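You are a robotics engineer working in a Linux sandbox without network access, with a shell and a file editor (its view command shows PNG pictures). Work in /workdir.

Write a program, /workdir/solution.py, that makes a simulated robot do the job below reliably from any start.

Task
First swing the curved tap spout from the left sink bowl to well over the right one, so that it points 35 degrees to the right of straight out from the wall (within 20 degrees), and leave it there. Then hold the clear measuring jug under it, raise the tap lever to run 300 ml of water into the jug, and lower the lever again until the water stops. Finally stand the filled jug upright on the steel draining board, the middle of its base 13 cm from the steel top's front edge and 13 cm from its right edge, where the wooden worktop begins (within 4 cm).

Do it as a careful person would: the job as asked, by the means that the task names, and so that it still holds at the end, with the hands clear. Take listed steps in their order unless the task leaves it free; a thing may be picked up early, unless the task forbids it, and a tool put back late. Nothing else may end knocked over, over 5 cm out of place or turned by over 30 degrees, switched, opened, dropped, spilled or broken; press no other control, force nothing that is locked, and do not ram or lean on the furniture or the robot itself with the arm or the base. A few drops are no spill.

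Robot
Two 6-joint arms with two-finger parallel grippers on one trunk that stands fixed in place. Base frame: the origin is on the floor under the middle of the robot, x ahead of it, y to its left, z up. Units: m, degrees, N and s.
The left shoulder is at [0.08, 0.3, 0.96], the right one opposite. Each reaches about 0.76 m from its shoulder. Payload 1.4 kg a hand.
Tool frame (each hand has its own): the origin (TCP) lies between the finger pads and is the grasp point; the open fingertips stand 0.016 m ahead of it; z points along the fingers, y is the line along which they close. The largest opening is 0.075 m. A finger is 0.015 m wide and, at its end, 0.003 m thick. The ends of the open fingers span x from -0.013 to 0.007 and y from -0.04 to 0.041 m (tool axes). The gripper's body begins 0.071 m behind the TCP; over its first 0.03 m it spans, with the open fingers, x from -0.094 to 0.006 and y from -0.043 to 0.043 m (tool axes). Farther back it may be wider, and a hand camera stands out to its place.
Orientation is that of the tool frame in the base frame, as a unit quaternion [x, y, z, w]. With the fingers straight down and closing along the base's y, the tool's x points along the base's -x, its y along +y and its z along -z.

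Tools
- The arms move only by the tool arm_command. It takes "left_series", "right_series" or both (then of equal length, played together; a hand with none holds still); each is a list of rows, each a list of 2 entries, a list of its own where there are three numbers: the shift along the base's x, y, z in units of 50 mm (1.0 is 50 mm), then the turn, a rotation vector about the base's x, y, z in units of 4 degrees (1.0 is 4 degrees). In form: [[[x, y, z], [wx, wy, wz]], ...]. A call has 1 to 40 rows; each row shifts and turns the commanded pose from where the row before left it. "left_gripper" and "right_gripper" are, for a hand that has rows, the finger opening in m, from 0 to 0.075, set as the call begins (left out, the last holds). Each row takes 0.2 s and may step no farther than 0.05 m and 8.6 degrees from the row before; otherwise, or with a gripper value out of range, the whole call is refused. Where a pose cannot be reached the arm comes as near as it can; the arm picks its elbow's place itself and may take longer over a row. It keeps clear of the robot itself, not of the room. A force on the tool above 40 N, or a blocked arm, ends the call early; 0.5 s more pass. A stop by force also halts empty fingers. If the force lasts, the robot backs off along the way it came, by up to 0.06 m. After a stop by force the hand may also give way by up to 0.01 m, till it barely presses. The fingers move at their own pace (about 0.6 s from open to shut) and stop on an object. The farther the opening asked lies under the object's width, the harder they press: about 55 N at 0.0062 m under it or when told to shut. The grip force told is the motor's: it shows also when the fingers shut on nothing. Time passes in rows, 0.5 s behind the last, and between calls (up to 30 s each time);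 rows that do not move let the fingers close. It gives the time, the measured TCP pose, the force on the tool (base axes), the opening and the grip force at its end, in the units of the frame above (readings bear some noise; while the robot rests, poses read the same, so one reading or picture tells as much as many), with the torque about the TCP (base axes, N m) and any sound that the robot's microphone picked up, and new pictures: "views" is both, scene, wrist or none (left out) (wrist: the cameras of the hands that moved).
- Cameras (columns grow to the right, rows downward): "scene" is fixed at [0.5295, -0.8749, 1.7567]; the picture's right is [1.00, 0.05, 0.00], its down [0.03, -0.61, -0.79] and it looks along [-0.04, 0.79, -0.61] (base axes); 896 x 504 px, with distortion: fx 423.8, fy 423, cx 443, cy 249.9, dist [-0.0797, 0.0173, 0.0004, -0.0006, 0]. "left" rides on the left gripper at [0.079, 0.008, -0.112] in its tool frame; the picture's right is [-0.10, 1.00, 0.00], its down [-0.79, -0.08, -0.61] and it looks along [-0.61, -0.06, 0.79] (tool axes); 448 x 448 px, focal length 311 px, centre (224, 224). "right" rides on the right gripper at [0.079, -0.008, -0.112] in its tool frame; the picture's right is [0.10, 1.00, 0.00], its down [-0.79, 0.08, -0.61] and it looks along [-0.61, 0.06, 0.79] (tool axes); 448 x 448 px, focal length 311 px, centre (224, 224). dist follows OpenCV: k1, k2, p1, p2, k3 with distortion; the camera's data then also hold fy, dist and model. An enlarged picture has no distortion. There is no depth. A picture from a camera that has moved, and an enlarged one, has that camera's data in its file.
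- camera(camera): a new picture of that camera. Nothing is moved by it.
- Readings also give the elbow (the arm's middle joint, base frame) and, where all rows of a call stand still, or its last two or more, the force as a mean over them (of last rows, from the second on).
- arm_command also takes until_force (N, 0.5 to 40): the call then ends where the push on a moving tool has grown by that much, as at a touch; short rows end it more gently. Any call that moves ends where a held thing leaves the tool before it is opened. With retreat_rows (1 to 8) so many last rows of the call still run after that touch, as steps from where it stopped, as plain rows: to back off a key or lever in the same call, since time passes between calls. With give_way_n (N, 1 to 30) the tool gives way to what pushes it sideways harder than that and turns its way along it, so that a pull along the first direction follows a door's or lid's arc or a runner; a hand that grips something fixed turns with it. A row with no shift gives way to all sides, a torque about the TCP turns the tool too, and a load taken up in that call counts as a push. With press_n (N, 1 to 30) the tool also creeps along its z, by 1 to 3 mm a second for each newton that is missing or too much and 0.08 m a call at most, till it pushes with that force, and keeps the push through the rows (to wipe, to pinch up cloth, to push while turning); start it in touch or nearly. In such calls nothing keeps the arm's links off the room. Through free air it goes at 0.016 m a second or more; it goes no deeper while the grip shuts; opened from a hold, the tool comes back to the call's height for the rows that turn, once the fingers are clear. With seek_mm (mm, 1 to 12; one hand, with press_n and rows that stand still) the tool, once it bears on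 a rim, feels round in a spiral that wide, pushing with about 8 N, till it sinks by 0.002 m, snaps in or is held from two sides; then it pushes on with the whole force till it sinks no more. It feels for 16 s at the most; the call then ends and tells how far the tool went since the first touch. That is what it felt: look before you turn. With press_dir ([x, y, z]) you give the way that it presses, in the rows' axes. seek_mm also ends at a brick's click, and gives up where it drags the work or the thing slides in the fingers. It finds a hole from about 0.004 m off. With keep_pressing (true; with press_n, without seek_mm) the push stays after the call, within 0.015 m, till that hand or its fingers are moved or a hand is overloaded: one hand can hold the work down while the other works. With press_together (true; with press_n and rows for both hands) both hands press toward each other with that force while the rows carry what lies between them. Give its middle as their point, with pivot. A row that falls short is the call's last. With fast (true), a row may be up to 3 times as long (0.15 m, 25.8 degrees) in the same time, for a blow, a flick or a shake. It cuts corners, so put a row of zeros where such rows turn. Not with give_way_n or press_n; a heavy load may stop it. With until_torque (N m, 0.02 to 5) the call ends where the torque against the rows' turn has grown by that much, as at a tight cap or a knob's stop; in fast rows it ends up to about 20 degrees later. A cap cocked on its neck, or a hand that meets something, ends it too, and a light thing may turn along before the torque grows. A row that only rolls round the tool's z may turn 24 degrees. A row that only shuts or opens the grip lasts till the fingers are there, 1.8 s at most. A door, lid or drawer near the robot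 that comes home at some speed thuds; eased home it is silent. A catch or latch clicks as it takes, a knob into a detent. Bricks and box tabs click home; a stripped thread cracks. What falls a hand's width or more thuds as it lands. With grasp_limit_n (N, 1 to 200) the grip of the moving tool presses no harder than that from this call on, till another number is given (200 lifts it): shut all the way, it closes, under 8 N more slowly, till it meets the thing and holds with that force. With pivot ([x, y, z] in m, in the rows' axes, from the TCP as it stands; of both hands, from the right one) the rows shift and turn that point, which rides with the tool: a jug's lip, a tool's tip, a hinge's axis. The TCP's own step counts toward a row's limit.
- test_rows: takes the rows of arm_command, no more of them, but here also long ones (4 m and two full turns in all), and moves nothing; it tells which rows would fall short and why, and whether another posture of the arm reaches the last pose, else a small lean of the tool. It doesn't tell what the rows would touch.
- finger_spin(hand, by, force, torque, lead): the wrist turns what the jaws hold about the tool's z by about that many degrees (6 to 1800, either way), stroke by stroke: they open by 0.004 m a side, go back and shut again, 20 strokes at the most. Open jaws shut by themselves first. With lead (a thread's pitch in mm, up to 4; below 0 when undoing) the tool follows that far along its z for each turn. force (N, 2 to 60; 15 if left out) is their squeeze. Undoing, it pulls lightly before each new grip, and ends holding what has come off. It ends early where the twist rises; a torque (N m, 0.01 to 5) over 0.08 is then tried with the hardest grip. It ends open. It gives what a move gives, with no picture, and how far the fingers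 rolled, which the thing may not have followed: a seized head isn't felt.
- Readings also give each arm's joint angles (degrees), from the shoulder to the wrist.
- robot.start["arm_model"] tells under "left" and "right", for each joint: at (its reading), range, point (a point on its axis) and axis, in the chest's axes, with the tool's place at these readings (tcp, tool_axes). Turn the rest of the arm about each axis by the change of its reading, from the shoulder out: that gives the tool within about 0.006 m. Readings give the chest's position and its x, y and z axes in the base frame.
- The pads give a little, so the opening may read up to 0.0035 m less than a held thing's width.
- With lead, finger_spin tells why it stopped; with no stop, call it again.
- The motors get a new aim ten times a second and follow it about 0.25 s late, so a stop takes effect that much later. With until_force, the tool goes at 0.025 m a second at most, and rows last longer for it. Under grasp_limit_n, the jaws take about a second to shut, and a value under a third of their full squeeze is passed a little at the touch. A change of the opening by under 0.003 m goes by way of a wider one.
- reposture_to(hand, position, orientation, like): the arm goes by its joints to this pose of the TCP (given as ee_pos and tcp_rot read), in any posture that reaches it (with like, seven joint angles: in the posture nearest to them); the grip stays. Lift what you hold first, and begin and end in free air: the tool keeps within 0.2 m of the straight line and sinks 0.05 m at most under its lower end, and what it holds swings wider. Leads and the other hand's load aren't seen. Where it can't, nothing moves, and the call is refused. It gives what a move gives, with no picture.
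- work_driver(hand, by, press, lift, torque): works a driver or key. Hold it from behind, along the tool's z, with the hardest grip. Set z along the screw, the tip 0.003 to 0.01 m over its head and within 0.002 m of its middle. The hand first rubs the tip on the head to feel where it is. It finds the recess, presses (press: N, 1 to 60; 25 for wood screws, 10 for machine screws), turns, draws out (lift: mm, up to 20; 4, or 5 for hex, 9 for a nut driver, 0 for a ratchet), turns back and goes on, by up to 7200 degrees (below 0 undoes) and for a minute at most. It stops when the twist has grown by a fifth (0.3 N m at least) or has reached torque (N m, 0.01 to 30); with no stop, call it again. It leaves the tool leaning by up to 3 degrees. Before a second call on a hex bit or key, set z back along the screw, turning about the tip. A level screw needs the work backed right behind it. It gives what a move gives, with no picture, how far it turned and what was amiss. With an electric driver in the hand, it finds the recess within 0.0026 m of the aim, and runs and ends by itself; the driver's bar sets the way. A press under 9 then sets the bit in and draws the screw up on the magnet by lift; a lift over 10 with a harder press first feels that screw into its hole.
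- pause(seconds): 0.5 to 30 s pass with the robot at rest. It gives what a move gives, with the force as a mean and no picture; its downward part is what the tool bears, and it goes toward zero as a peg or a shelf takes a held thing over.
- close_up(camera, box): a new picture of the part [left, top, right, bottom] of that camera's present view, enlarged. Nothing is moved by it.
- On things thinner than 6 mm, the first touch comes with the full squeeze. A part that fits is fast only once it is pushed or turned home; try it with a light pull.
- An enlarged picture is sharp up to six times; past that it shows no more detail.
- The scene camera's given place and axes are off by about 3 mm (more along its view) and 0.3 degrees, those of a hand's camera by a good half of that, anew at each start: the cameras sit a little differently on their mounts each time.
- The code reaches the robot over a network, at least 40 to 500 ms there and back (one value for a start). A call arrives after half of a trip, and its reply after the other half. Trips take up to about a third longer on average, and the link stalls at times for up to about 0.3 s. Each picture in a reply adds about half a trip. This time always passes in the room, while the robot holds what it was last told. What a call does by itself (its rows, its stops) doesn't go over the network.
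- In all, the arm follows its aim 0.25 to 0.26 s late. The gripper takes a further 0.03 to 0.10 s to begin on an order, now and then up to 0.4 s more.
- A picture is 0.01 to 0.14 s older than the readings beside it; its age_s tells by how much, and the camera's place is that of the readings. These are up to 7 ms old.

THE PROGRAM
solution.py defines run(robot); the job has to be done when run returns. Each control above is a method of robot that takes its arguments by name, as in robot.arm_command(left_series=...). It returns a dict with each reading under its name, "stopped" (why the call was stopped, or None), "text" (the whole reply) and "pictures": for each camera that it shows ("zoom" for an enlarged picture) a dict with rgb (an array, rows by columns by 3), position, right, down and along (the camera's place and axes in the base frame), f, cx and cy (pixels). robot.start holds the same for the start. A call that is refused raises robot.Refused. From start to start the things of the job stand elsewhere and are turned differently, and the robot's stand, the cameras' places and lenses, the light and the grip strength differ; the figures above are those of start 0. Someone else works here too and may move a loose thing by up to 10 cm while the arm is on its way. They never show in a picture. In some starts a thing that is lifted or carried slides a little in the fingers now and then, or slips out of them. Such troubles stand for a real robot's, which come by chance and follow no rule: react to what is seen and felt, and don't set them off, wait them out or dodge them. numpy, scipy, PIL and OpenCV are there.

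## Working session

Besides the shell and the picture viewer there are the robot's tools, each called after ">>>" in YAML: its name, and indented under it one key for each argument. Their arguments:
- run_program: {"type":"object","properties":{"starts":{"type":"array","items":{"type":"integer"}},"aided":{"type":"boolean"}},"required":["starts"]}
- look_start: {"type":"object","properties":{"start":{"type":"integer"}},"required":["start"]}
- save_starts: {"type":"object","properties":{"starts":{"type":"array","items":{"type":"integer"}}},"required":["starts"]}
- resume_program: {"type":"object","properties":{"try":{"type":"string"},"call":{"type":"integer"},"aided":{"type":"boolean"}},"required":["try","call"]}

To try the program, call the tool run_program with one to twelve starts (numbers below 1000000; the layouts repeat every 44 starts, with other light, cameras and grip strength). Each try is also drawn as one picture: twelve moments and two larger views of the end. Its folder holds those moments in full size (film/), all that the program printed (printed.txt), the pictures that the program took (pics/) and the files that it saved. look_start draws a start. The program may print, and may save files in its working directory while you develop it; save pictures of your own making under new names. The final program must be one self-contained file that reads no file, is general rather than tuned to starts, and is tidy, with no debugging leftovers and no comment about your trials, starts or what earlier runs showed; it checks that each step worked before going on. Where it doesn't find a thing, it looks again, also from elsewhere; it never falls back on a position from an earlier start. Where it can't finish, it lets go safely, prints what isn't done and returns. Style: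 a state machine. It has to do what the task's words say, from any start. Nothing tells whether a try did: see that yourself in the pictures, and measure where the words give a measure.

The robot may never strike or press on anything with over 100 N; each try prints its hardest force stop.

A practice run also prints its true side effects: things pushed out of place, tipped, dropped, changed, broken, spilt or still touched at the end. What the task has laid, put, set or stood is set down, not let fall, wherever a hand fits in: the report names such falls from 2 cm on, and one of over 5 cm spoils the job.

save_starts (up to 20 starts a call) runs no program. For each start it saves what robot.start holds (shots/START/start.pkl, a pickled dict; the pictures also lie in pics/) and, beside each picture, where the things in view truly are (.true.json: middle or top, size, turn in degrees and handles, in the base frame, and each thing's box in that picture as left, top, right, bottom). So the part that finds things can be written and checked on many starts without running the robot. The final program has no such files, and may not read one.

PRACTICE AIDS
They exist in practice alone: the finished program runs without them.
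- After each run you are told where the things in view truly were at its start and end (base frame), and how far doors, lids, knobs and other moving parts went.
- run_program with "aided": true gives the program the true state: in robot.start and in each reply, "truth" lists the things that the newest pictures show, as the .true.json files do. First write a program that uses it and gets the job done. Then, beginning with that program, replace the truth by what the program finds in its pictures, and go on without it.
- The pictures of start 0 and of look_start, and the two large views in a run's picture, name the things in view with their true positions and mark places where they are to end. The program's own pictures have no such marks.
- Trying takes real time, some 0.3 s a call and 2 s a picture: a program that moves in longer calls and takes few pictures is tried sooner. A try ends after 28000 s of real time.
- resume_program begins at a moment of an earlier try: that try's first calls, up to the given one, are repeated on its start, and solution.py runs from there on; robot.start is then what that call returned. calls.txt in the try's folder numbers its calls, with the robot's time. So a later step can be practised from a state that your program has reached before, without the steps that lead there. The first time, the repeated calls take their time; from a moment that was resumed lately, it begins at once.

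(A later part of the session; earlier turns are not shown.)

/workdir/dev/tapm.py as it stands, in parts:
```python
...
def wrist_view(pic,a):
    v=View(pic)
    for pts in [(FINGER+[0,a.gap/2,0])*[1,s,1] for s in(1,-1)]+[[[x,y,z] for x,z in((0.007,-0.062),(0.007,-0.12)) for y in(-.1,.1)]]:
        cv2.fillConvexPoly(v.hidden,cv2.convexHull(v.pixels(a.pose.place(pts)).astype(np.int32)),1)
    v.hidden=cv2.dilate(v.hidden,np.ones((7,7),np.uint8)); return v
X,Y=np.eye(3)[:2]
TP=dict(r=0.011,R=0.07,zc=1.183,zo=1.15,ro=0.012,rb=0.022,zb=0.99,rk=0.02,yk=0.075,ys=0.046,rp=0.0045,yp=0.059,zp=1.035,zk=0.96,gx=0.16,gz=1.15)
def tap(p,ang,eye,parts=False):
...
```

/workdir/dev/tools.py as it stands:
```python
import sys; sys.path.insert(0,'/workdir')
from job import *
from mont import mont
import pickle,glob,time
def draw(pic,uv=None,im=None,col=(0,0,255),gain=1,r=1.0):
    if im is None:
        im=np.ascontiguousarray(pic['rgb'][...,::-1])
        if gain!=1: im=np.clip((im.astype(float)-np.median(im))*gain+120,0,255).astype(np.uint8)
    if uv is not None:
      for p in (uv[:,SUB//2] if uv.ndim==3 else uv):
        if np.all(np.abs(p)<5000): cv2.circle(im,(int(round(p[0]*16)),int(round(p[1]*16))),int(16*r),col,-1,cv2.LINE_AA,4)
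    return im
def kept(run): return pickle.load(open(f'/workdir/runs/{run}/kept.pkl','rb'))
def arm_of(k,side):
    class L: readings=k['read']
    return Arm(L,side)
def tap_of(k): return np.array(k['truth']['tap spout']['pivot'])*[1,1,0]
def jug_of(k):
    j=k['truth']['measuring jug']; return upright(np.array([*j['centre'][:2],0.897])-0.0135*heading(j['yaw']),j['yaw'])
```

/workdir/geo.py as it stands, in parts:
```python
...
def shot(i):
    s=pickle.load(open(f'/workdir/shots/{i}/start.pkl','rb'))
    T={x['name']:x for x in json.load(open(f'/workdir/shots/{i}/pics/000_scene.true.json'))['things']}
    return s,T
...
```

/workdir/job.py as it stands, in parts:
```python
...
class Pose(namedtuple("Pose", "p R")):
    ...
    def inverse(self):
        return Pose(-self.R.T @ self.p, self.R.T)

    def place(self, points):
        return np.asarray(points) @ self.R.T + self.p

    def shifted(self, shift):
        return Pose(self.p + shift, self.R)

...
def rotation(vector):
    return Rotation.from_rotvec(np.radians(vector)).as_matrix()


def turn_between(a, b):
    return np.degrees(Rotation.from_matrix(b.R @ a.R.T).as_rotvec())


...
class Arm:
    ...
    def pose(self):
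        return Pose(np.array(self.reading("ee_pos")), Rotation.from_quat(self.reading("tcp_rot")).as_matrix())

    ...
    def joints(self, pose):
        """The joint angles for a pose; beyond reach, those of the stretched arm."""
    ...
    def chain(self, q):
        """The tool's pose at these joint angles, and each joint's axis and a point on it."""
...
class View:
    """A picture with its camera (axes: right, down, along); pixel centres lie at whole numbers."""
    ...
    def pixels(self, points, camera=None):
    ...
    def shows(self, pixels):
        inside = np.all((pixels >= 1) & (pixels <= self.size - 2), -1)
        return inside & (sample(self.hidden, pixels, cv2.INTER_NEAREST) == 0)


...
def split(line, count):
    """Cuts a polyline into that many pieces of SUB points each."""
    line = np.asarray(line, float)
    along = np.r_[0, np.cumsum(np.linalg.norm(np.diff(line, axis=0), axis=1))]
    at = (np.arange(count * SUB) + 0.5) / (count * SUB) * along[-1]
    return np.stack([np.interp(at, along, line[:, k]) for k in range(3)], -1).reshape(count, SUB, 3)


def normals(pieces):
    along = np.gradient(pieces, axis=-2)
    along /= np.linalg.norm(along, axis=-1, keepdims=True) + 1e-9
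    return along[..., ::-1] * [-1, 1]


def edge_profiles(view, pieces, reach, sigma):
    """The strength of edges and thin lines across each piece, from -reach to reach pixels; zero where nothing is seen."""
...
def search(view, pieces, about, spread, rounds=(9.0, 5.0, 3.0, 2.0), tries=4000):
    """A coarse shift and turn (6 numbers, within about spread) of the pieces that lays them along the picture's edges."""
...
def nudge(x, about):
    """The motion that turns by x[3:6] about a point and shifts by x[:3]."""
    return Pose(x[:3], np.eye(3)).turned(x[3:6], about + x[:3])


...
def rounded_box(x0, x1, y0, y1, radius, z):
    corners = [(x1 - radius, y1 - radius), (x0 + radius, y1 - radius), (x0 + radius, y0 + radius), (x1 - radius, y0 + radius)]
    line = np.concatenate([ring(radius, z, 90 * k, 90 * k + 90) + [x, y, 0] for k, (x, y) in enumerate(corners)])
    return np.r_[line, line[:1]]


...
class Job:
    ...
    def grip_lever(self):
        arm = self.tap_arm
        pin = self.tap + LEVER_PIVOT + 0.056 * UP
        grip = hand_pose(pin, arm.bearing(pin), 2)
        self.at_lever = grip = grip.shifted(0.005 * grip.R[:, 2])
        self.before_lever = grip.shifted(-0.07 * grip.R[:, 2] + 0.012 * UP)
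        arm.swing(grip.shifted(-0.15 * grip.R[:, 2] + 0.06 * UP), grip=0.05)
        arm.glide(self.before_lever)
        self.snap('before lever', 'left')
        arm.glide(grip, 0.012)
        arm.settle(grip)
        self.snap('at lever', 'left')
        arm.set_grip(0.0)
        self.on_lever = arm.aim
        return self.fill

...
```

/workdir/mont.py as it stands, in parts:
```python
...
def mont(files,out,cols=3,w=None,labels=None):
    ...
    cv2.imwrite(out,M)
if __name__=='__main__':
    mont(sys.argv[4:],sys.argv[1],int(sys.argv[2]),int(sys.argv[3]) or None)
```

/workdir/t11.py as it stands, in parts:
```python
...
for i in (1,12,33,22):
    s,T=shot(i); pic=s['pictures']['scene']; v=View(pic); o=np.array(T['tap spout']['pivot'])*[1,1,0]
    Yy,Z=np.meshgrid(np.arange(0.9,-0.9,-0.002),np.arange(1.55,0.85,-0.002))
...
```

View /workdir/v/a.png

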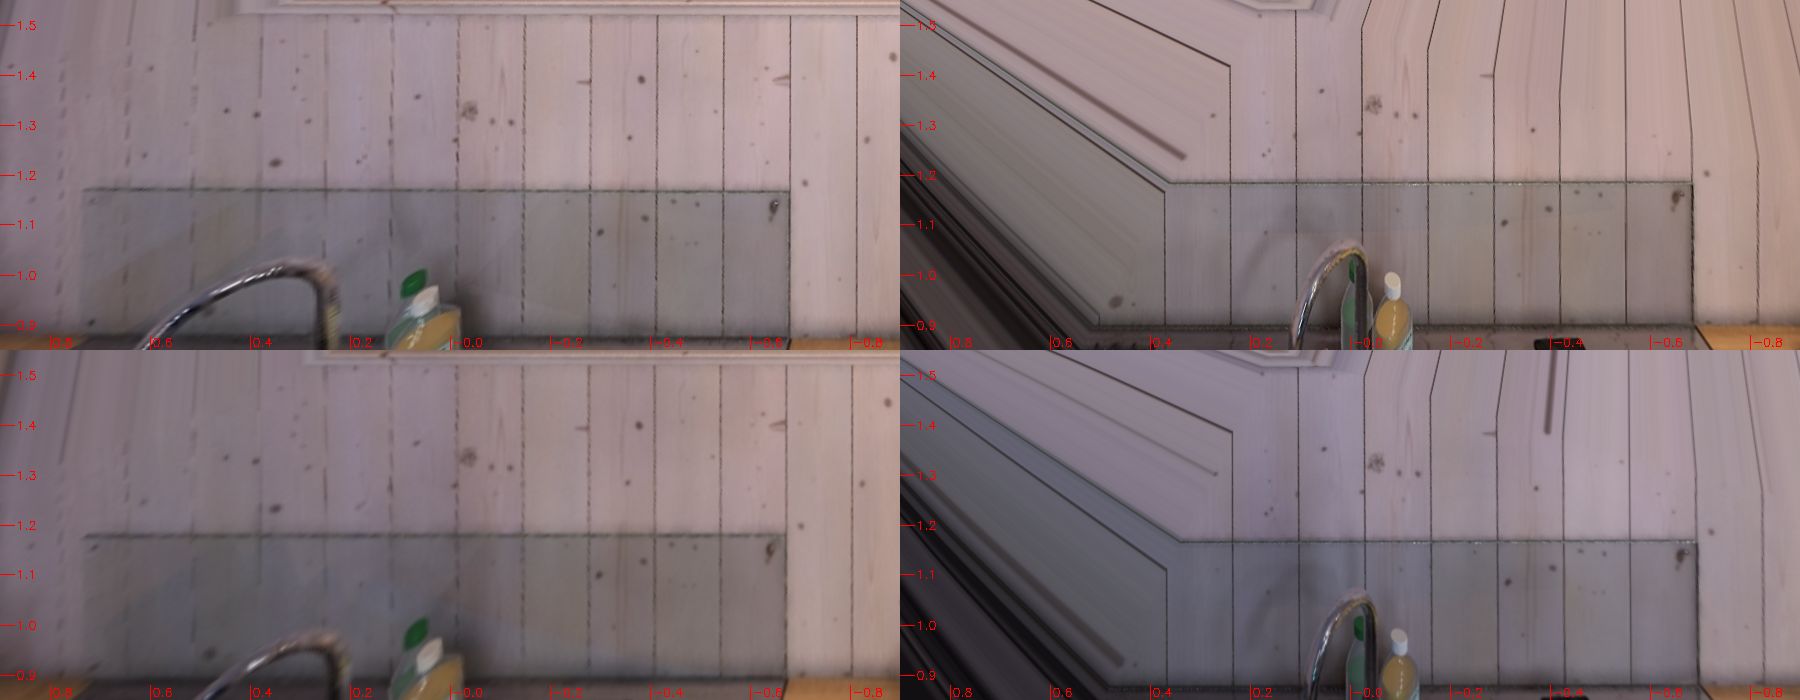

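```bash
cd /workdir; cat >> dev/tapm.py <<'E'
WP=dict(wx=0.168,p0=-0.024,pp=0.132,gx=0.162,gz=1.175,gy=-0.68,mx=0.16,mz=1.52,bx=0.157,fx=-0.4765,ry=-0.6805)
def wall(p):
    L=[split([[p['wx'],y,0.92],[p['wx'],y,1.5]],14) for y in p['p0']+p['pp']*np.arange(-8,6)]
    L+=[split([[p['gx'],p['gy'],p['gz']],[p['gx'],0.7,p['gz']]],50)]
    L+=[split([[p['mx'],-1.0,p['mz']],[p['mx'],0.7,p['mz']]],30)]
    L+=[split([[p['bx'],-1.0,0.9],[p['bx'],0.7,0.9]],40),split([[p['fx'],-1.0,0.9],[p['fx'],0.7,0.9]],40),split([[-0.47,p['ry'],0.9],[0.14,p['ry'],0.9]],20)]
    L+=[split(rounded_box(-0.357,0.028,-0.333,-0.018,0.08,0.898),40),split(rounded_box(-0.362,0.02,0.02,0.34,0.08,0.898),40)]
    return np.concatenate(L)
def kitchen(eye,ang=-45,tp=TP,wp=WP): return np.r_[wall(wp),tap(tp,ang,eye)]
def near(v,P,m=60):
    uv=v.pixels(P[:,2]); return np.all((uv>-m)&(uv<v.size+m),1)&(((P[:,2]-v.camera.p)@v.camera.R[:,2])>0.03)
def square_up(v,spread=4.0):
    g=v.tone.mean(-1); gx,gy=cv2.Sobel(g,cv2.CV_32F,1,0),cv2.Sobel(g,cv2.CV_32F,0,1)
    a,b,m=[cv2.GaussianBlur(t,(0,0),3) for t in(gx*gx-gy*gy,2*gx*gy,gx*gx+gy*gy)]
    good=(np.hypot(a,b)>0.85*m)&(m>2*np.median(m))&(cv2.dilate(v.hidden,np.ones((11,11),np.uint8))==0)
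    r,c=[t[::8] for t in np.nonzero(good)]; th=0.5*np.arctan2(b[r,c],a[r,c])
    ray=np.c_[(np.c_[c,r]-v.centre)/v.focal,np.ones(len(c))]; n=np.cross(ray,np.c_[-np.sin(th),np.cos(th),0*th]); n=(n/np.linalg.norm(n,axis=1,keepdims=True))@v.camera.R.T
    rng=np.random.default_rng(0); best=np.zeros((1,3))
    for w,tol in((spread*1.3,2.0),(1.5,1.2),(0.5,0.8),(0.2,0.8)):
        tr=best[rng.integers(len(best),size=600)]+w*rng.standard_normal((600,3))
        d=n@Rotation.from_rotvec(np.radians(tr)).as_matrix()[:,:,1:]
        s=(1/(1+(d/np.radians(tol))**2)).sum(1); s=np.sqrt(s).sum(1)
        best=tr[np.argsort(-s)[:10]]
    return best[0]
def locate(v,o,tcp,ang=-45,mode=1):
    sp=np.array([.015]*3+[3.5]*3); P=kitchen(v.camera.p-o,ang)+o
    if mode==0: x=search(v,P[near(v,P)],tcp,sp)
    else:
        rot=square_up(v); M=nudge(np.r_[0,0,0,rot],tcp); Q=M.place(P)
        y=search(v,Q[near(v,Q)],tcp,np.array([.017]*3+[0.6]*3),rounds=(5,3,2),tries=3000); x=np.r_[y[:3],np.degrees(Rotation.from_matrix(rotation(y[3:])@M.R).as_rotvec())]
    keep=near(v,nudge(x,tcp).place(P),10); W=wall(WP)
    def at(x):
        M=nudge(x,tcp); return v.pixels(M.place(np.r_[W,tap(TP,ang,M.inverse().place(v.camera.p)-o)][keep]+o))
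    x,q=fit(v,at,x,sp,(10,4),np.zeros(6)); return x,q,at(x)
E
cat > t10.py <<'E'
import sys; sys.path.insert(0,'dev')
from tapm import *
ims=[];lab=[]
for run in sys.argv[1:]:
  for k in kept(run)[3:]:
    if k['tag'] in('L2','L3','L6','L7','R3','L0','R0'): continue
    a=arm_of(k,'left' if 'L' in k['tag'] else 'right'); v=wrist_view(k['pic'],a); o=tap_of(k); tcp=a.pose.p
    out=''
    for mode in(0,1):
        t=time.time(); x,q,uv=locate(v,o,tcp,mode=mode); out+=' | %s %.2f %.1fs'%((x*[1e3,1e3,1e3,1,1,1]).round(1),q,time.time()-t)
    print(run[4:],k['tag'],square_up(v).round(1),out); ims.append(draw(k['pic'],uv,r=1.3)[:330]); lab.append(k['tag']+' %.2f'%q)
mont(ims,'v/a.png',4,0,lab)
E
python3 t10.py 015_start1 015_start3
```

```text
start1 L1 [-0.3 10.7 -2.2]  | [ -7.5  -7.9 -57.4  -1.4  10.   -1.9] 0.18 5.4s | [ -7.9  -6.9 -58.1  -1.5   9.9  -2. ] 0.18 4.0s
start1 L4 [ 1.2  3.8 -1.4]  | [ 13.4  -1.1 -20.1   1.1   7.2  -0.4] 0.22 4.3s | [ 16.4  -0.8 -24.3   1.    6.6  -0.6] 0.22 2.4s
start1 L5 [1.3 3.5 0.2]  | [ 23.3   3.2 -24.2   1.3   6.9   0.6] 0.27 3.7s | [ 23.    2.5 -24.2   1.4   6.8   0.7] 0.27 2.1s
start1 R1 [-2.8  5.  -6.8]  | [ 8.2  7.4 -7.2  0.5 -0.1  0. ] 0.17 4.8s | [10.3  6.  -9.6  0.6 -0.2  0.2] 0.16 3.5s
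start1 R2 [ 1.1 -1.6 -0.1]  | [ 6.9  2.8 -7.9  0.8  0.1 -0.3] 0.21 4.4s | [ 7.3  2.6 -7.5  0.7  0.  -0.2] 0.21 3.3s
start1 R4 [ 1.4 -1.4  1. ]  | [ 9.7  1.9 -4.3  1.1 -0.5 -0.2] 0.18 3.6s | [ 9.5  2.8 -5.2  1.2 -0.5 -0.3] 0.18 2.6s
start1 R5 [ 1.6 -1.6  2.1]  | [ 7.8  3.6  0.7  0.8 -0.2  0.3] 0.19 3.8s | [ 6.8  2.5  1.4  0.8 -0.1  0.3] 0.19 2.8s
start3 L1 [-0.4  0.4 -0.1]  | [-4.3  0.8 -5.3 -1.3 -0.9  0. ] 0.18 5.7s | [-4.3  0.6 -5.2 -1.3 -0.9  0. ] 0.17 3.0s
start3 L4 [-0.9 -1.5 -0.3]  | [-2.2  2.  -2.4 -1.7 -0.6 -0.1] 0.19 4.4s | [-1.6  2.3 -2.5 -1.7 -0.6 -0.2] 0.19 2.9s
start3 L5 [-1.9 -2.9 -0. ]  | [-3.6  4.3 13.6 -0.7  0.2 -0.5] 0.25 3.6s | [-1.5  3.6 17.2 -0.4  0.3 -0.6] 0.25 2.5s
start3 R1 [-1.   3.2  2.5]  | [  7.    1.3 -17.4  -0.6   2.8   1.9] 0.20 4.2s | [  5.9  -1.6 -20.9  -0.2   2.4   2. ] 0.20 2.9s
start3 R2 [0.  1.5 2. ]  | [  7.3   6.8 -25.4   0.1   2.1   1.4] 0.20 4.8s | [  7.4   6.4 -23.4   0.    2.2   1.4] 0.20 3.0s
start3 R4 [-1.5  1.9  1.6]  | [ 15.9  -3.7 -24.5  -1.5   2.2   2.1] 0.19 3.6s | [ 15.7  -3.2 -25.4  -1.4   2.2   2.1] 0.19 2.6s
start3 R5 [-1.5  1.2  1.2]  | [21.4 -2.9 -2.6 -2.7  2.9  2.1] 0.18 3.4s | [ 19.2  -2.8 -27.3  -1.6   1.8   1.9] 0.18 2.6s
```

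View /workdir/v/a.png

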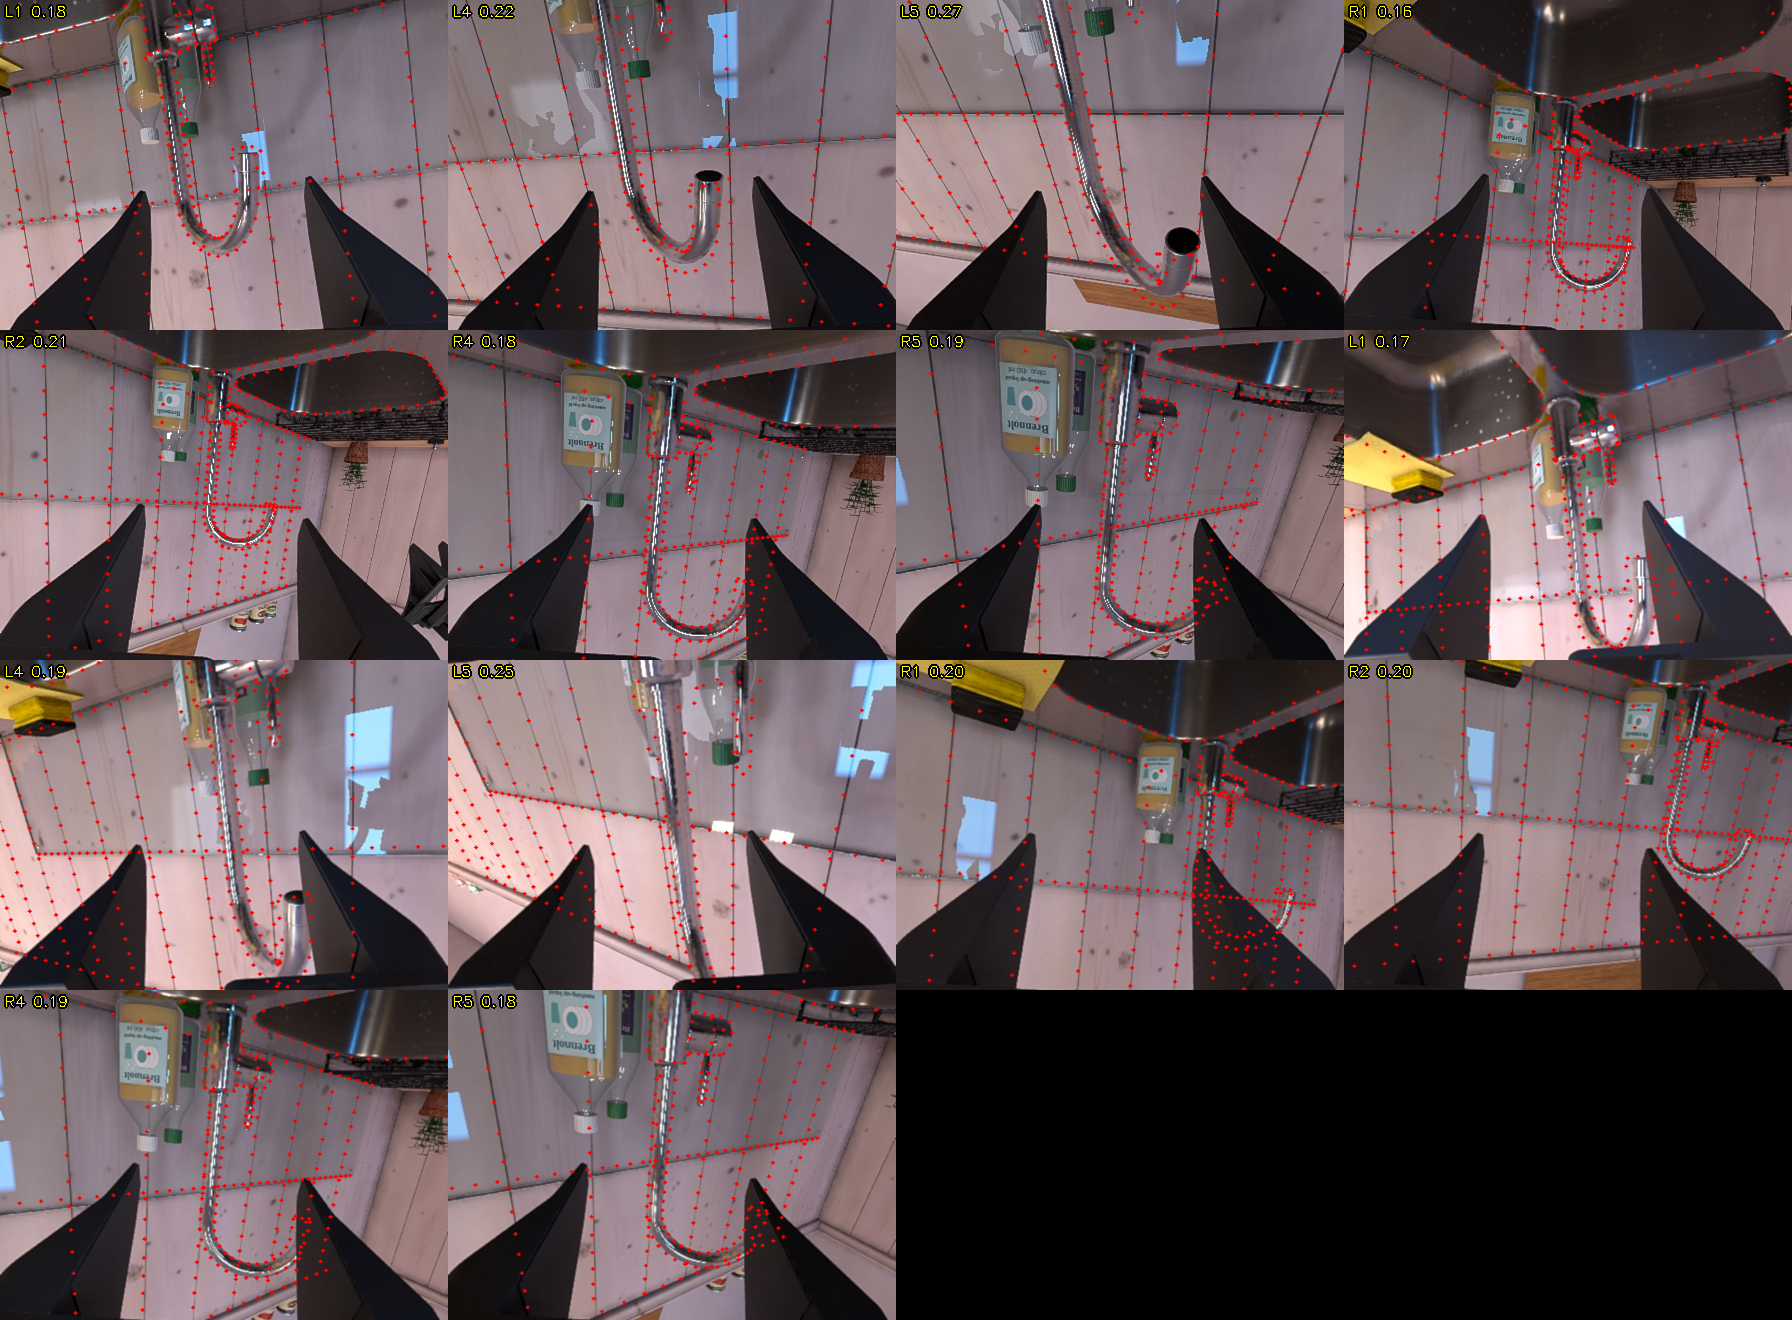

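```bash
cd /workdir; cat > t12.py <<'E'
import os; os.environ['OMP_NUM_THREADS']='1'; os.environ['OPENBLAS_NUM_THREADS']='1'
import sys; sys.path.insert(0,'dev')
from tapm import *
import tapm
from multiprocessing import Pool
cv2.setNumThreads(1)
D=[]
for run in sorted(glob.glob('runs/015_*')):
    for k in kept(run[5:]):
        if k['tag']=='board': continue
        D.append((run[9:],k))
for run in('013_start4','013_start6'):
    for k in kept(run):
        if k['tag'] in('before lever','at lever'): k['tag']='L'+k['tag']; D.append((run[4:],k))
def setup(i):
    run,k=D[i]; o=tap_of(k); ang=k['truth']['tap spout']['now']
    if k['tag'][0] in'LR': a=arm_of(k,'left' if k['tag'][0]=='L' else 'right'); return wrist_view(k['pic'],a),o,a.pose.p,ang,np.array([.015]*3+[3.5]*3)
    v=View(k['pic']); return v,o,v.camera.p,ang,np.array([.003]*3+[.25]*3)
def first(i):
    v,o,c,ang,sp=setup(i)
    return locate(v,o,c,ang,0)[0] if sp[0]>0.01 else np.zeros(6)
def refit(args):
    i,x,tp,wp=args; v,o,c,ang,sp=setup(i); W=wall(wp); M=nudge(x,c); keep=near(v,M.place(kitchen(v.camera.p-o,ang,tp,wp)+o),0)
    def at(x):
        M=nudge(x,c); return v.pixels(M.place(np.r_[W,tap(tp,ang,M.inverse().place(v.camera.p)-o)][keep]+o))
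    x,q=fit(v,at,x,sp,(24,8) if D[i][1]['tag']=='spout' else (8,),np.zeros(6),tries=700)
    uv=at(x); cam=nudge(x,c).inverse()@v.camera; cam=cam.shifted(-o)
    return x,q,(cam,ang,keep,uv[:,2],normals(uv)[:,2],edge_profiles(v,uv,14,1.0),v.focal,v.centre,v.distortion)
if __name__=='__main__':
  with Pool(2) as pool:
    if os.path.exists('dev/k12.pkl'): X,tp,wp,_=pickle.load(open('dev/k12.pkl','rb'))
    else: X=pool.map(first,range(len(D))); tp,wp=dict(TP),dict(WP); pickle.dump((X,tp,wp,0),open('dev/k12.pkl','wb'))
    for it in range(int(sys.argv[1])):
        res=pool.map(refit,[(i,X[i],tp,wp) for i in range(len(D))]); X=[r[0] for r in res]; Q=np.array([r[1] for r in res])
        pickle.dump((X,tp,wp,Q),open('dev/k12.pkl','wb'))
        nW=len(wall(wp)); dummy=View.__new__(View)
        def gains(fn,lo,hi):
            out=0
            for x,q,(cam,ang,keep,u,n,E,f,c,dist) in res:
                if q<0.12: continue
                dummy.focal,dummy.centre,dummy.distortion=f,c,dist; idx=np.nonzero(keep)[0]; m=(idx>=lo)&(idx<hi)
                P=fn(cam,ang)[...,idx[m]-lo,:]; s=np.clip(((dummy.pixels(P,cam)-u[m])*n[m]).sum(-1)+14,0,27.99); i=s.astype(int); fr=s-i; r=np.nonzero(m)[0]
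                out=out+(E[r,i]*(1-fr)+E[r,i+1]*fr).sum(-1)
            return out
        for key in wp:
            ds=np.linspace(-1,1,25)*(0.0012 if key=='pp' else 0.03 if key=='mz' and it==0 else 0.005); W=np.array([wall({**wp,key:wp[key]+d})[:,2] for d in ds])
            wp[key]+=ds[np.argmax(gains(lambda c,a:W,0,nW)-1e-3*np.abs(ds))]
        for key in [k for k in tp if k not in('gx','gz')]:
            J={id(r[2][0]):(lambda A,B:(A,(B-A)/0.001))(tap(tp,r[2][1],r[2][0].p)[:,2],tap({**tp,key:tp[key]+0.001},r[2][1],r[2][0].p)[:,2]) for r in res}
            ds=np.linspace(-1,1,25)*0.004*(0.5 if key=='rp' else 1)
            tp[key]+=ds[np.argmax(gains(lambda c,a:J[id(c)][0]+ds[:,None,None]*J[id(c)][1],nW,9999)-1e-3*np.abs(ds))]
        print(it,Q.mean().round(4),{k:round(float(v),4) for k,v in {**tp,**wp}.items()},flush=True)
    S=np.array([x for x,(r,k) in zip(X,D) if k['tag'] in('scene','spout')]); print(S.mean(0).round(4),S.std(0).round(4))
E
time python3 t12.py 3
```

```text
0 0.2087 {'r': 0.0097, 'R': 0.07, 'zc': 1.1813, 'zo': 1.15, 'ro': 0.008, 'rb': 0.0207, 'zb': 0.9893, 'rk': 0.019, 'yk': 0.0747, 'ys': 0.05, 'rp': 0.0033, 'yp': 0.0587, 'zp': 1.0343, 'zk': 0.96, 'gx': 0.162, 'gz': 1.1767, 'wx': 0.168, 'p0': -0.024, 'pp': 0.132, 'gy': -0.685, 'mx': 0.16, 'mz': 1.52, 'bx': 0.157, 'fx': -0.4744, 'ry': -0.6834}
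1 0.2197 {'r': 0.0097, 'R': 0.07, 'zc': 1.1797, 'zo': 1.15, 'ro': 0.004, 'rb': 0.0207, 'zb': 0.9893, 'rk': 0.019, 'yk': 0.0747, 'ys': 0.05, 'rp': 0.0033, 'yp': 0.0577, 'zp': 1.0343, 'zk': 0.96, 'gx': 0.162, 'gz': 1.1783, 'wx': 0.168, 'p0': -0.024, 'pp': 0.132, 'gy': -0.69, 'mx': 0.16, 'mz': 1.52, 'bx': 0.157, 'fx': -0.4744, 'ry': -0.6834}
2 0.2253 {'r': 0.0097, 'R': 0.07, 'zc': 1.1797, 'zo': 1.151, 'ro': 0.004, 'rb': 0.0207, 'zb': 0.9893, 'rk': 0.019, 'yk': 0.0747, 'ys': 0.05, 'rp': 0.0033, 'yp': 0.0577, 'zp': 1.033, 'zk': 0.96, 'gx': 0.162, 'gz': 1.1796, 'wx': 0.168, 'p0': -0.024, 'pp': 0.132, 'gy': -0.695, 'mx': 0.16, 'mz': 1.52, 'bx': 0.157, 'fx': -0.4744, 'ry': -0.6834}
[-0.0025  0.0029 -0.0015  0.0089 -0.2134  0.0273] [0.0036 0.0056 0.0023 0.2312 0.2009 0.2622]
real	5m24.439s
user	8m8.479s
sys	1m9.870s
```

```bash
cd /workdir; cat > t13.py <<'E'
from t12 import *
from scipy.optimize import least_squares
X,tp,wp,Q=pickle.load(open('dev/k12.pkl','rb'))
np.set_printoptions(linewidth=200,suppress=True)
G={}
for (run,k),x,q in zip(D,X,Q):
    if k['tag'][0] not in 'LR': continue
    side='left' if k['tag'][0]=='L' else 'right'; a=arm_of(k,side); true=nudge(x,a.pose.p).inverse()@a.pose
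    G.setdefault((run,side),[]).append((k['tag'],a,true,q))
for key,L in G.items():
    def res(o):
        out=[]
        for tag,a,true,q in L:
            P=a.chain(a.joints(a.pose)+o)[0]; out.append(np.r_[(true.p-P.p)*1000,turn_between(P,true)*4])
        return np.array(out)
    o=least_squares(lambda o:np.r_[res(o).ravel(),o*0.7],np.zeros(6),loss='soft_l1',f_scale=3).x
    print(key,'offsets',o.round(1))
    for (tag,a,true,q),r0,r in zip(L,res(0*o),res(o)):
        if len(sys.argv)>1 and key[0] in sys.argv: print('   ',tag,'%.2f'%q,a.joints(a.pose).round(),(r0/[1,1,1,4,4,4]).round(1),(r/[1,1,1,4,4,4]).round(1))
    print('      raw rms',np.sqrt((res(0*o)**2).mean(0))[:3].round(),'resid median',(np.median(np.abs(res(o)),0)/[1,1,1,4,4,4]).round(1),'max',np.abs(res(o)).max(0)[:3].round(), 'minq %.2f'%min(l[3] for l in L))
E
python3 t13.py start1 start8
```

```text
('start1', 'left') offsets [ 1.5 -6.4  6.6 -8.2 -2.  -3.8]
    L1 0.21 [ 21.  30.  33.  78. -21.  22.] [ -2.9   8.8  51.3   1.3 -10.7   1.7] [-1.7  4.7 18.9  2.6 -3.1 -0.8]
    L2 0.30 [ 27.  11. 107. -40. -35.  -7.] [-34.9  -8.5  31.3  -0.2  -5.7  -1.6] [-2.   1.2  0.1 -0.7  0.5 -0.4]
    L3 0.30 [ -1.  -4. 122. -39.   5.   1.] [-35.4  -4.8  42.5  -3.8  -7.3  -1.5] [-3.9 -8.8 12.5 -0.6  1.  -0.2]
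    L4 0.26 [ 22.  17.  82.  13. -31.  12.] [-17.5   0.5  24.5  -1.1  -6.8   0.6] [-1.2 -0.  -9.9  0.1  0.2 -0.1]
    L5 0.28 [ 19.  32.  89. -29. -34.   2.] [-28.4  -3.   22.1  -1.3  -6.9  -0.4] [ -3.4  -3.6 -20.7  -0.4  -0.4   0.2]
    L6 0.30 [ 29.  -4. 128. -29. -38.   3.] [-24.6  -2.5  26.9  -0.1  -6.2  -0.8] [-0.3  6.2  2.8 -0.2  0.1 -0.4]
    L7 0.26 [ 33.  10.  95.  28. -60.  38.] [-7.2  5.6 20.5  0.8 -4.7  0.4] [ 7.   7.3 -1.4  0.5  0.7 -0.7]
      raw rms [25.  6. 33.] resid median [2.  4.7 9.9 0.5 0.5 0.4] max [ 7.  9. 21.] minq 0.21
('start1', 'right') offsets [ 0.1 -0.3 -1.4  2.5 -0.2 -0.5]
    R1 0.19 [ 29.  30.  40.  62.  15. -13.] [-4.2 -8.3  7.4 -0.4  0.2  0.3] [ 3.1 -4.7  2.7  0.3 -0.2 -0.1]
    R2 0.23 [ 32. -16. 104.  28.  10.  -5.] [-6.1 -7.  10.4 -0.8  0.1  0.4] [-1.5 -4.2  6.3 -0.  -0.3  0.2]
    R3 0.21 [43. 31. 57. 24. -5.  2.] [-3.6 -0.7  6.  -0.8  0.5  0.1] [ 0.7  2.4  0.9  0.1  0.3 -0.1]
    R4 0.21 [43. 42. 61.  9. -5.  2.] [-5.6  0.4  3.6 -1.1  0.4  0.3] [-2.8  1.9 -2.  -0.2  0.2  0.1]
    R5 0.20 [43. 54. 52. -5. -6.  2.] [-6.1 -4.7 -0.6 -0.9  0.1 -0.1] [-4.1 -4.  -6.1  0.1 -0.1 -0.2]
      raw rms [5. 5. 7.] resid median [2.8 4.  2.7 0.1 0.2 0.1] max [4. 5. 6.] minq 0.19
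('start11', 'left') offsets [-0.8  2.  -2.5  2.6  1.4  0.9]
      raw rms [9. 4. 8.] resid median [3.8 1.  3.7 0.4 0.4 0.1] max [12.  6.  7.] minq 0.21
('start11', 'right') offsets [-0.1  0.6 -2.2  4.1 -0.3 -2.4]
      raw rms [4. 3. 5.] resid median [3.5 1.8 2.  0.3 0.2 0.2] max [5. 3. 5.] minq 0.19
('start15', 'left') offsets [ 1.4  0.1 -0.6  0.6 -3.7 -2.4]
      raw rms [5. 1. 7.] resid median [3.1 0.5 3.4 0.3 0.4 0.2] max [6. 2. 8.] minq 0.19
('start15', 'right') offsets [ 2.4 -2.3  0.5 -1.2 -3.9 -0. ]
      raw rms [13.  7. 23.] resid median [2.8 2.6 3.  0.5 0.2 0.1] max [ 5.  7. 13.] minq 0.19
('start22', 'left') offsets [-1.7  3.2 -3.4  3.6  3.4 -2.9]
      raw rms [12.  7. 15.] resid median [2.2 3.  2.2 0.2 0.4 0.2] max [ 5. 10. 10.] minq 0.23
('start22', 'right') offsets [-0.3  0.9 -2.8  4.7 -0.4  1.4]
      raw rms [4. 4. 4.] resid median [2.5 1.7 1.  0.  0.1 0.1] max [5. 4. 3.] minq 0.19
('start28', 'left') offsets [ 0.1 -0.2  0.8 -0.5 -1.4 -1.6]
      raw rms [5. 3. 5.] resid median [2.  0.5 3.5 0.2 0.4 0.2] max [10.  2.  9.] minq 0.21
('start28', 'right') offsets [ 0.8 -3.3  0.8 -0.1 -3.   0.4]
      raw rms [14.  3. 20.] resid median [5.  1.7 3.7 0.1 0.1 0.2] max [18.  7. 16.] minq 0.19
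('start3', 'left') offsets [-0.7  0.5 -0.6  0.8  1.1  0.9]
      raw rms [3. 3. 6.] resid median [2.4 0.8 5.2 0.2 0.3 0.1] max [5. 1. 8.] minq 0.19
('start3', 'right') offsets [ 0.8 -3.5  1.3 -1.3 -1.9  2.1]
      raw rms [13.  4. 21.] resid median [1.9 3.3 2.4 0.1 0.2 0.1] max [16.  9. 25.] minq 0.17
('start7', 'left') offsets [ 0.1  1.2 -1.5  1.9 -0.5 -1.9]
      raw rms [3. 2. 7.] resid median [4.2 1.3 4.4 0.2 0.4 0.2] max [6. 5. 8.] minq 0.19
('start7', 'right') offsets [-0.7  0.7 -2.2  4.   1.2 -1.3]
      raw rms [4. 4. 4.] resid median [3.6 1.1 2.3 0.4 0.2 0.3] max [5. 3. 3.] minq 0.18
('start8', 'left') offsets [-0.4  1.4 -1.6  1.8 -0.1  1.6]
    L1 0.20 [-7. 20. 48. 67. -9.  9.] [ 6.6 -0.9  1.9  0.8  2.  -1. ] [ 6.8  1.   7.4 -0.4  0.7  0.6]
    L2 0.28 [  5.   6. 113. -40. -33.  -6.] [  3.8  -4.  -11.3   1.4   0.8  -0.3] [-2.8 -2.  -5.1  0.1 -0.  -0.1]
    L3 0.26 [-32.   8. 110. -40.  35.   7.] [ 0.9 -2.5 -4.7  2.8  2.3 -0.2] [-3.3  3.2  1.5  0.4  0.9 -0. ]
    L4 0.21 [ -1.  13.  88.  10. -23.   9.] [ 3.9 -2.6 -0.2  1.6  1.5 -0.9] [ 1.2 -0.   6.1  0.2  0.5  0.1]
    L5 0.25 [ -0.  31.  90. -29. -33.   2.] [  7.1  -4.3 -13.6   1.1   0.4  -0.6] [ 2.9 -1.1 -4.9 -0.2 -0.4 -0.1]
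    L6 0.26 [ -4. -11. 134. -28. -15.   1.] [ 0.7 -0.6 -0.2  2.1  2.  -0.5] [-3.9  1.6  4.4  0.5  0.9  0.1]
    L7 0.23 [  4.  -2. 111.  10. -43.  20.] [ 7.8 -4.2 -4.1  0.6  0.4 -1.1] [ 4.9 -2.3 -0.5 -0.4 -0.2 -0.1]
      raw rms [5. 3. 7.] resid median [3.3 1.6 4.9 0.4 0.5 0.1] max [7. 3. 7.] minq 0.20
('start8', 'right') offsets [-0.2  1.3 -2.4  5.7 -0.9  1.6]
    R1 0.19 [  3.  10.  67.  57.  24. -22.] [-14.6   2.   -6.8   0.1   4.7  -2.8] [-2.8  5.3  1.  -0.  -0.5 -0.9]
    R2 0.22 [-11. -26. 108.  41.  36. -21.] [ 0.4 -0.1 -5.5  1.6  5.4 -1.1] [ 9.2  0.4  0.4 -0.   0.1  0.6]
    R3 0.21 [20.  5. 93. 16. 17. -7.] [ -1.1  -1.  -11.7  -0.7   5.4  -1.8] [ 3.3  3.4 -0.4 -0.   0.3 -0.1]
    R4 0.20 [ 22.  16. 100.  -4.  15.  -7.] [ -4.6  -7.1 -11.1  -1.2   5.4  -1.7] [-2.  -3.   1.8 -0.3  0.4 -0. ]
    R5 0.20 [ 24.  27. 100. -24.  13.  -3.] [  0.6  -5.3 -16.4  -1.1   5.1  -1.5] [-0.  -2.2 -0.6 -0.3  0.1 -0. ]
      raw rms [ 7.  4. 11.] resid median [2.8 3.  0.6 0.  0.3 0.1] max [9. 5. 2.] minq 0.19
('start4', 'left') offsets [-0.6  4.4 -4.8  2.8  2.   1.2]
      raw rms [11.  4. 23.] resid median [2.7 1.1 7.3 0.4 1.2 0.3] max [ 5.  2. 10.] minq 0.15
('start6', 'left') offsets [ 0.5  3.9 -7.3  8.8 -2.2  1.3]
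      raw rms [13.  0. 20.] resid median [5.5 0.8 4.1 0.1 0.5 0.1] max [10.  1.  6.] minq 0.15
```

```bash
cd /workdir
cat > t14.py <<'E'
from t12 import *
import t12
from geo import shot
for i in range(44):
    s,T=shot(i); D.append((f's{i}',dict(tag='scene',pic=s['pictures']['scene'],truth=T)))
BW=dict(rx0=-0.357,rx1=0.028,ry0=-0.333,ry1=-0.018,lx0=-0.362,lx1=0.02,ly0=0.02,ly1=0.34,cr=0.08,bz=0.9)
def model(m,eye,ang):
    L=[split([[m['wx'],y,0.92],[m['wx'],y,1.5]],14) for y in m['p0']+m['pp']*np.arange(-8,6)]
    L+=[split([[m['gx'],-0.68,m['gz']],[m['gx'],0.7,m['gz']]],50),split([[m['mx'],-1.0,m['mz']],[m['mx'],0.7,m['mz']]],30)]
    L+=[split([[m['bx'],-1.0,m['bz']],[m['bx'],0.7,m['bz']]],40),split([[m['fx'],-1.0,0.9],[m['fx'],0.7,0.9]],40),split([[-0.47,m['ry'],0.9],[0.14,m['ry'],0.9]],20)]
    L+=[split(rounded_box(m['rx0'],m['rx1'],m['ry0'],m['ry1'],m['cr'],0.897),40),split(rounded_box(m['lx0'],m['lx1'],m['ly0'],m['ly1'],m['cr'],0.897),40)]
    return np.r_[np.concatenate(L),tap(m,ang,eye)]
KEYS='wx p0 pp gx gz mx mz bx bz fx ry rx0 rx1 ry0 ry1 lx0 lx1 ly0 ly1 cr r R zc zo rb zb rk yk ys rp yp zp zk'.split()
def lin(args):
    i,x,m,refit=args; v,o,c,ang,sp=setup(i)
    if x is None: x=np.zeros(6); refit=True
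    eye=nudge(x,c).inverse().place(v.camera.p)-o; P=model(m,eye,ang)+o; keep=near(v,nudge(x,c).place(P),0); P=P[keep]
    at=lambda x,P=P:v.pixels(nudge(x,c).place(P))
    if refit: x,_=fit(v,at,x,sp,(16,5) if D[i][1]['tag']=='spout' else (6,),np.zeros(6),tries=600)
    uv=at(x); n=normals(uv)[:,2]; R=6 if D[i][1]['tag']=='spout' else 3; E=edge_profiles(v,uv,12,1.0); q=E[:,12].sum()/max(1,v.shows(uv)[:,2].sum()); E=E[:,12-R-1:12+R+2]
    k=1+np.argmax(E[:,1:-1],1); r=np.arange(len(E)); a,b,cc=E[r,k-1],E[r,k],E[r,k+1]; ok=(b>0.1)&(b>=a)&(b>=cc)
    d=k-R-1+0.5*(a-cc)/np.minimum(a-2*b+cc,-1e-6)
    Jx=np.array([((at(x+e)-uv)[:,2]*n).sum(-1)*100 for e in np.diag(sp/100)]).T
    Jm=np.array([((at(x,(model({**m,key:m[key]+1e-4},eye,ang)+o)[keep])-uv)[:,2]*n).sum(-1)*1e4 for key in KEYS]).T
    s=2.5 if R==6 else 1.0
    return x,q,sp,d[ok]/s,Jx[ok]/s,Jm[ok]/s,b[ok]
if __name__=='__main__':
  X,tp,wp,_=pickle.load(open('dev/k12.pkl','rb')); m={**tp,**BW,**wp,'ro':0.0105}; X=list(X)+[None]*44
  if os.path.exists('dev/k14.pkl'): X,m,_=pickle.load(open('dev/k14.pkl','rb'))
  with Pool(2) as pool:
    for it in range(int(sys.argv[1])):
        res=pool.map(lin,[(i,X[i],m,it%2==1) for i in range(len(D))]); dm=np.zeros(len(KEYS)); dx=[np.zeros(6) for r in res]
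        for _ in range(6):
            H=np.eye(len(KEYS))/0.004**2; g=np.zeros(len(KEYS)); keepers=[]
            for (x,q,sp,d,Jx,Jm,b),e in zip(res,dx):
                w=b/(1+((d-Jx@e-Jm@dm)/0.7)**2)*0.6
                A=np.linalg.inv(Jx.T*w@Jx+np.eye(6)); B=Jx.T*w@Jm; u=Jx.T*w@d-x/sp
                H+=Jm.T*w@Jm-B.T@A@B; g+=Jm.T*w@d-B.T@A@u; keepers.append((A,B,u))
            dm=np.linalg.solve(H,g); dx=[A@(u-B@dm) for A,B,u in keepers]
        X=[r[0]+e*r[2] for r,e in zip(res,dx)]; Q=np.array([r[1] for r in res])
        for key,d in zip(KEYS,dm): m[key]+=d
        pickle.dump((X,m,Q),open('dev/k14.pkl','wb'))
        S=np.array([x for x,(r,k) in zip(X,D) if k['tag']=='scene']); print(it,Q.mean().round(4),S.mean(0).round(4),S.std(0).round(4),flush=True)
    print({k:round(float(m[k]),4) for k in KEYS})
E
time python3 t14.py 6
```

```text
0 0.2214 [-0.001   0.0006 -0.0001  0.0141  0.028   0.0214] [0.0016 0.0022 0.0018 0.157  0.1561 0.1359]
1 0.2444 [-0.0007  0.0003 -0.0001 -0.0023  0.0225  0.0081] [0.0016 0.0024 0.0019 0.1556 0.158  0.1319]
2 0.2443 [-0.0006  0.0003 -0.0001 -0.0044  0.0161  0.0027] [0.0016 0.0024 0.002  0.1577 0.1581 0.1319]
3 0.2459 [-0.0006  0.0002 -0.0001 -0.0077  0.0149 -0.0004] [0.0017 0.0024 0.002  0.1569 0.1585 0.1327]
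4 0.245 [-0.0006  0.0002 -0.0001 -0.0078  0.0125 -0.0001] [0.0017 0.0023 0.002  0.1589 0.1586 0.1321]
5 0.2462 [-0.0006  0.0002 -0.0001 -0.009   0.0129 -0.0019] [0.0017 0.0024 0.002  0.1566 0.1585 0.1323]
{'wx': 0.16, 'p0': -0.0202, 'pp': 0.1311, 'gx': 0.1572, 'gz': 1.1866, 'mx': 0.1568, 'mz': 1.531, 'bx': 0.1584, 'bz': 0.9017, 'fx': -0.4739, 'ry': -0.6804, 'rx0': -0.3585, 'rx1': 0.0326, 'ry0': -0.3325, 'ry1': -0.0155, 'lx0': -0.3623, 'lx1': 0.0223, 'ly0': 0.0198, 'ly1': 0.345, 'cr': 0.0893, 'r': 0.0106, 'R': 0.0744, 'zc': 1.1754, 'zo': 1.1524, 'rb': 0.0204, 'zb': 0.99, 'rk': 0.0185, 'yk': 0.0763, 'ys': 0.0515, 'rp': 0.0038, 'yp': 0.0585, 'zp': 1.0356, 'zk': 0.9598}
real	4m28.179s
user	7m51.020s
sys	0m7.428s
```

```bash
cd /workdir; sed -i "s/X,tp,wp,Q=pickle.load(open('dev\/k12.pkl','rb'))/X,m,Q=pickle.load(open('dev\/k14.pkl','rb'))/" t13.py; python3 t13.py start1 | grep -v offsets | cut -c1-150
```

```text
    L1 0.21 [ 21.  30.  33.  78. -21.  22.] [ -7.4  10.2  50.1   1.  -11.2   1.9] [-4.2  3.5 15.   2.8 -3.1 -0.9]
    L2 0.34 [ 27.  11. 107. -40. -35.  -7.] [-35.2  -3.1  32.7  -0.1  -6.6  -1.9] [ 1.1  3.9 -0.4 -0.8 -0.2 -0.6]
    L3 0.33 [ -1.  -4. 122. -39.   5.   1.] [-35.6   0.3  39.   -3.7  -8.5  -1.6] [-2.3 -6.8  6.8 -0.5  0.1 -0.2]
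    L4 0.26 [ 22.  17.  82.  13. -31.  12.] [-19.5   3.3  30.2  -1.2  -7.    0.5] [-0.6 -0.6 -7.   0.3  0.3 -0.3]
    L5 0.33 [ 19.  32.  89. -29. -34.   2.] [-30.1  -0.   31.8  -1.5  -7.   -0.7] [ -2.1  -4.9 -14.   -0.5  -0.2  -0. ]
    L6 0.30 [ 29.  -4. 128. -29. -38.   3.] [-27.7  -0.6  31.8  -0.1  -6.6  -0.7] [-0.7  6.1  5.8 -0.3  0.1 -0.3]
    L7 0.27 [ 33.  10.  95.  28. -60.  38.] [-18.    8.2  17.8   0.6  -5.4   0.8] [-1.2  7.5 -6.8  0.6  0.4 -0.4]
      raw rms [27.  5. 35.] resid median [1.2 4.9 6.8 0.5 0.2 0.3] max [ 4.  8. 15.] minq 0.21
    R1 0.20 [ 29.  30.  40.  62.  15. -13.] [-5.2 -1.7  1.3 -0.3 -0.7  0.4] [-2.  -0.4  0.3  0.1 -0.4 -0.6]
    R2 0.24 [ 32. -16. 104.  28.  10.  -5.] [-4.5 -0.9  2.3 -0.6 -0.8  0.7] [-1.3  0.7  4.1  0.1 -0.4 -0.2]
    R3 0.24 [43. 31. 57. 24. -5.  2.] [-2.5 -2.7  0.4 -0.7 -0.4  0.9] [ 0.1 -0.7 -0.2  0.2 -0.1  0.1]
    R4 0.22 [43. 42. 61.  9. -5.  2.] [-4.5 -1.4 -0.4 -0.8 -0.4  1.1] [-2.2  0.4 -1.5  0.  -0.1  0.3]
    R5 0.23 [43. 54. 52. -5. -6.  2.] [-1.2 -3.2 -2.3 -0.9 -0.5  0.7] [ 0.6 -1.9 -3.7 -0.  -0.1  0. ]
      raw rms [4. 2. 2.] resid median [1.3 0.7 1.5 0.1 0.1 0.2] max [2. 2. 4.] minq 0.20
      raw rms [4. 2. 6.] resid median [1.  1.5 0.9 0.1 0.1 0.1] max [1. 3. 4.] minq 0.21
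      raw rms [2. 3. 7.] resid median [0.6 1.4 0.9 0.4 0.1 0.1] max [2. 3. 1.] minq 0.21
      raw rms [7. 4. 4.] resid median [1.5 1.1 0.9 0.2 0.2 0.2] max [2. 2. 3.] minq 0.20
      raw rms [11.  7. 16.] resid median [1.2 1.  3.  0.3 0.3 0.1] max [ 7.  4. 12.] minq 0.21
      raw rms [ 9.  4. 13.] resid median [0.8 2.3 1.1 0.2 0.1 0.1] max [2. 6. 5.] minq 0.23
      raw rms [2. 3. 7.] resid median [0.3 1.  0.7 0.2 0.1 0.1] max [2. 4. 2.] minq 0.20
      raw rms [6. 1. 3.] resid median [0.7 1.1 2.5 0.1 0.2 0.2] max [2. 2. 4.] minq 0.22
      raw rms [ 9.  2. 14.] resid median [1.3 1.  2.2 0.2 0.1 0.1] max [3. 5. 9.] minq 0.23
      raw rms [2. 1. 2.] resid median [1.1 0.5 0.8 0.  0.  0.1] max [2. 1. 3.] minq 0.19
      raw rms [ 9.  3. 16.] resid median [1.7 1.2 2.  0.2 0.1 0.1] max [ 2.  6. 11.] minq 0.21
      raw rms [2. 2. 6.] resid median [0.6 1.4 1.  0.1 0.  0.1] max [2. 2. 3.] minq 0.20
      raw rms [2. 3. 7.] resid median [0.8 1.1 0.3 0.2 0.1 0.1] max [2. 3. 1.] minq 0.19
      raw rms [2. 1. 5.] resid median [0.4 1.6 0.3 0.  0.2 0. ] max [1. 2. 5.] minq 0.21
      raw rms [ 3.  3. 16.] resid median [1.  1.5 2.1 0.1 0.1 0.1] max [4. 5. 6.] minq 0.20
      raw rms [ 6.  0. 13.] resid median [2.1 0.4 0.7 0.1 0.2 0. ] max [4. 1. 1.] minq 0.19
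      raw rms [ 8.  3. 20.] resid median [2.5 0.3 0.9 0.  0.2 0.1] max [5. 0. 1.] minq 0.15
```

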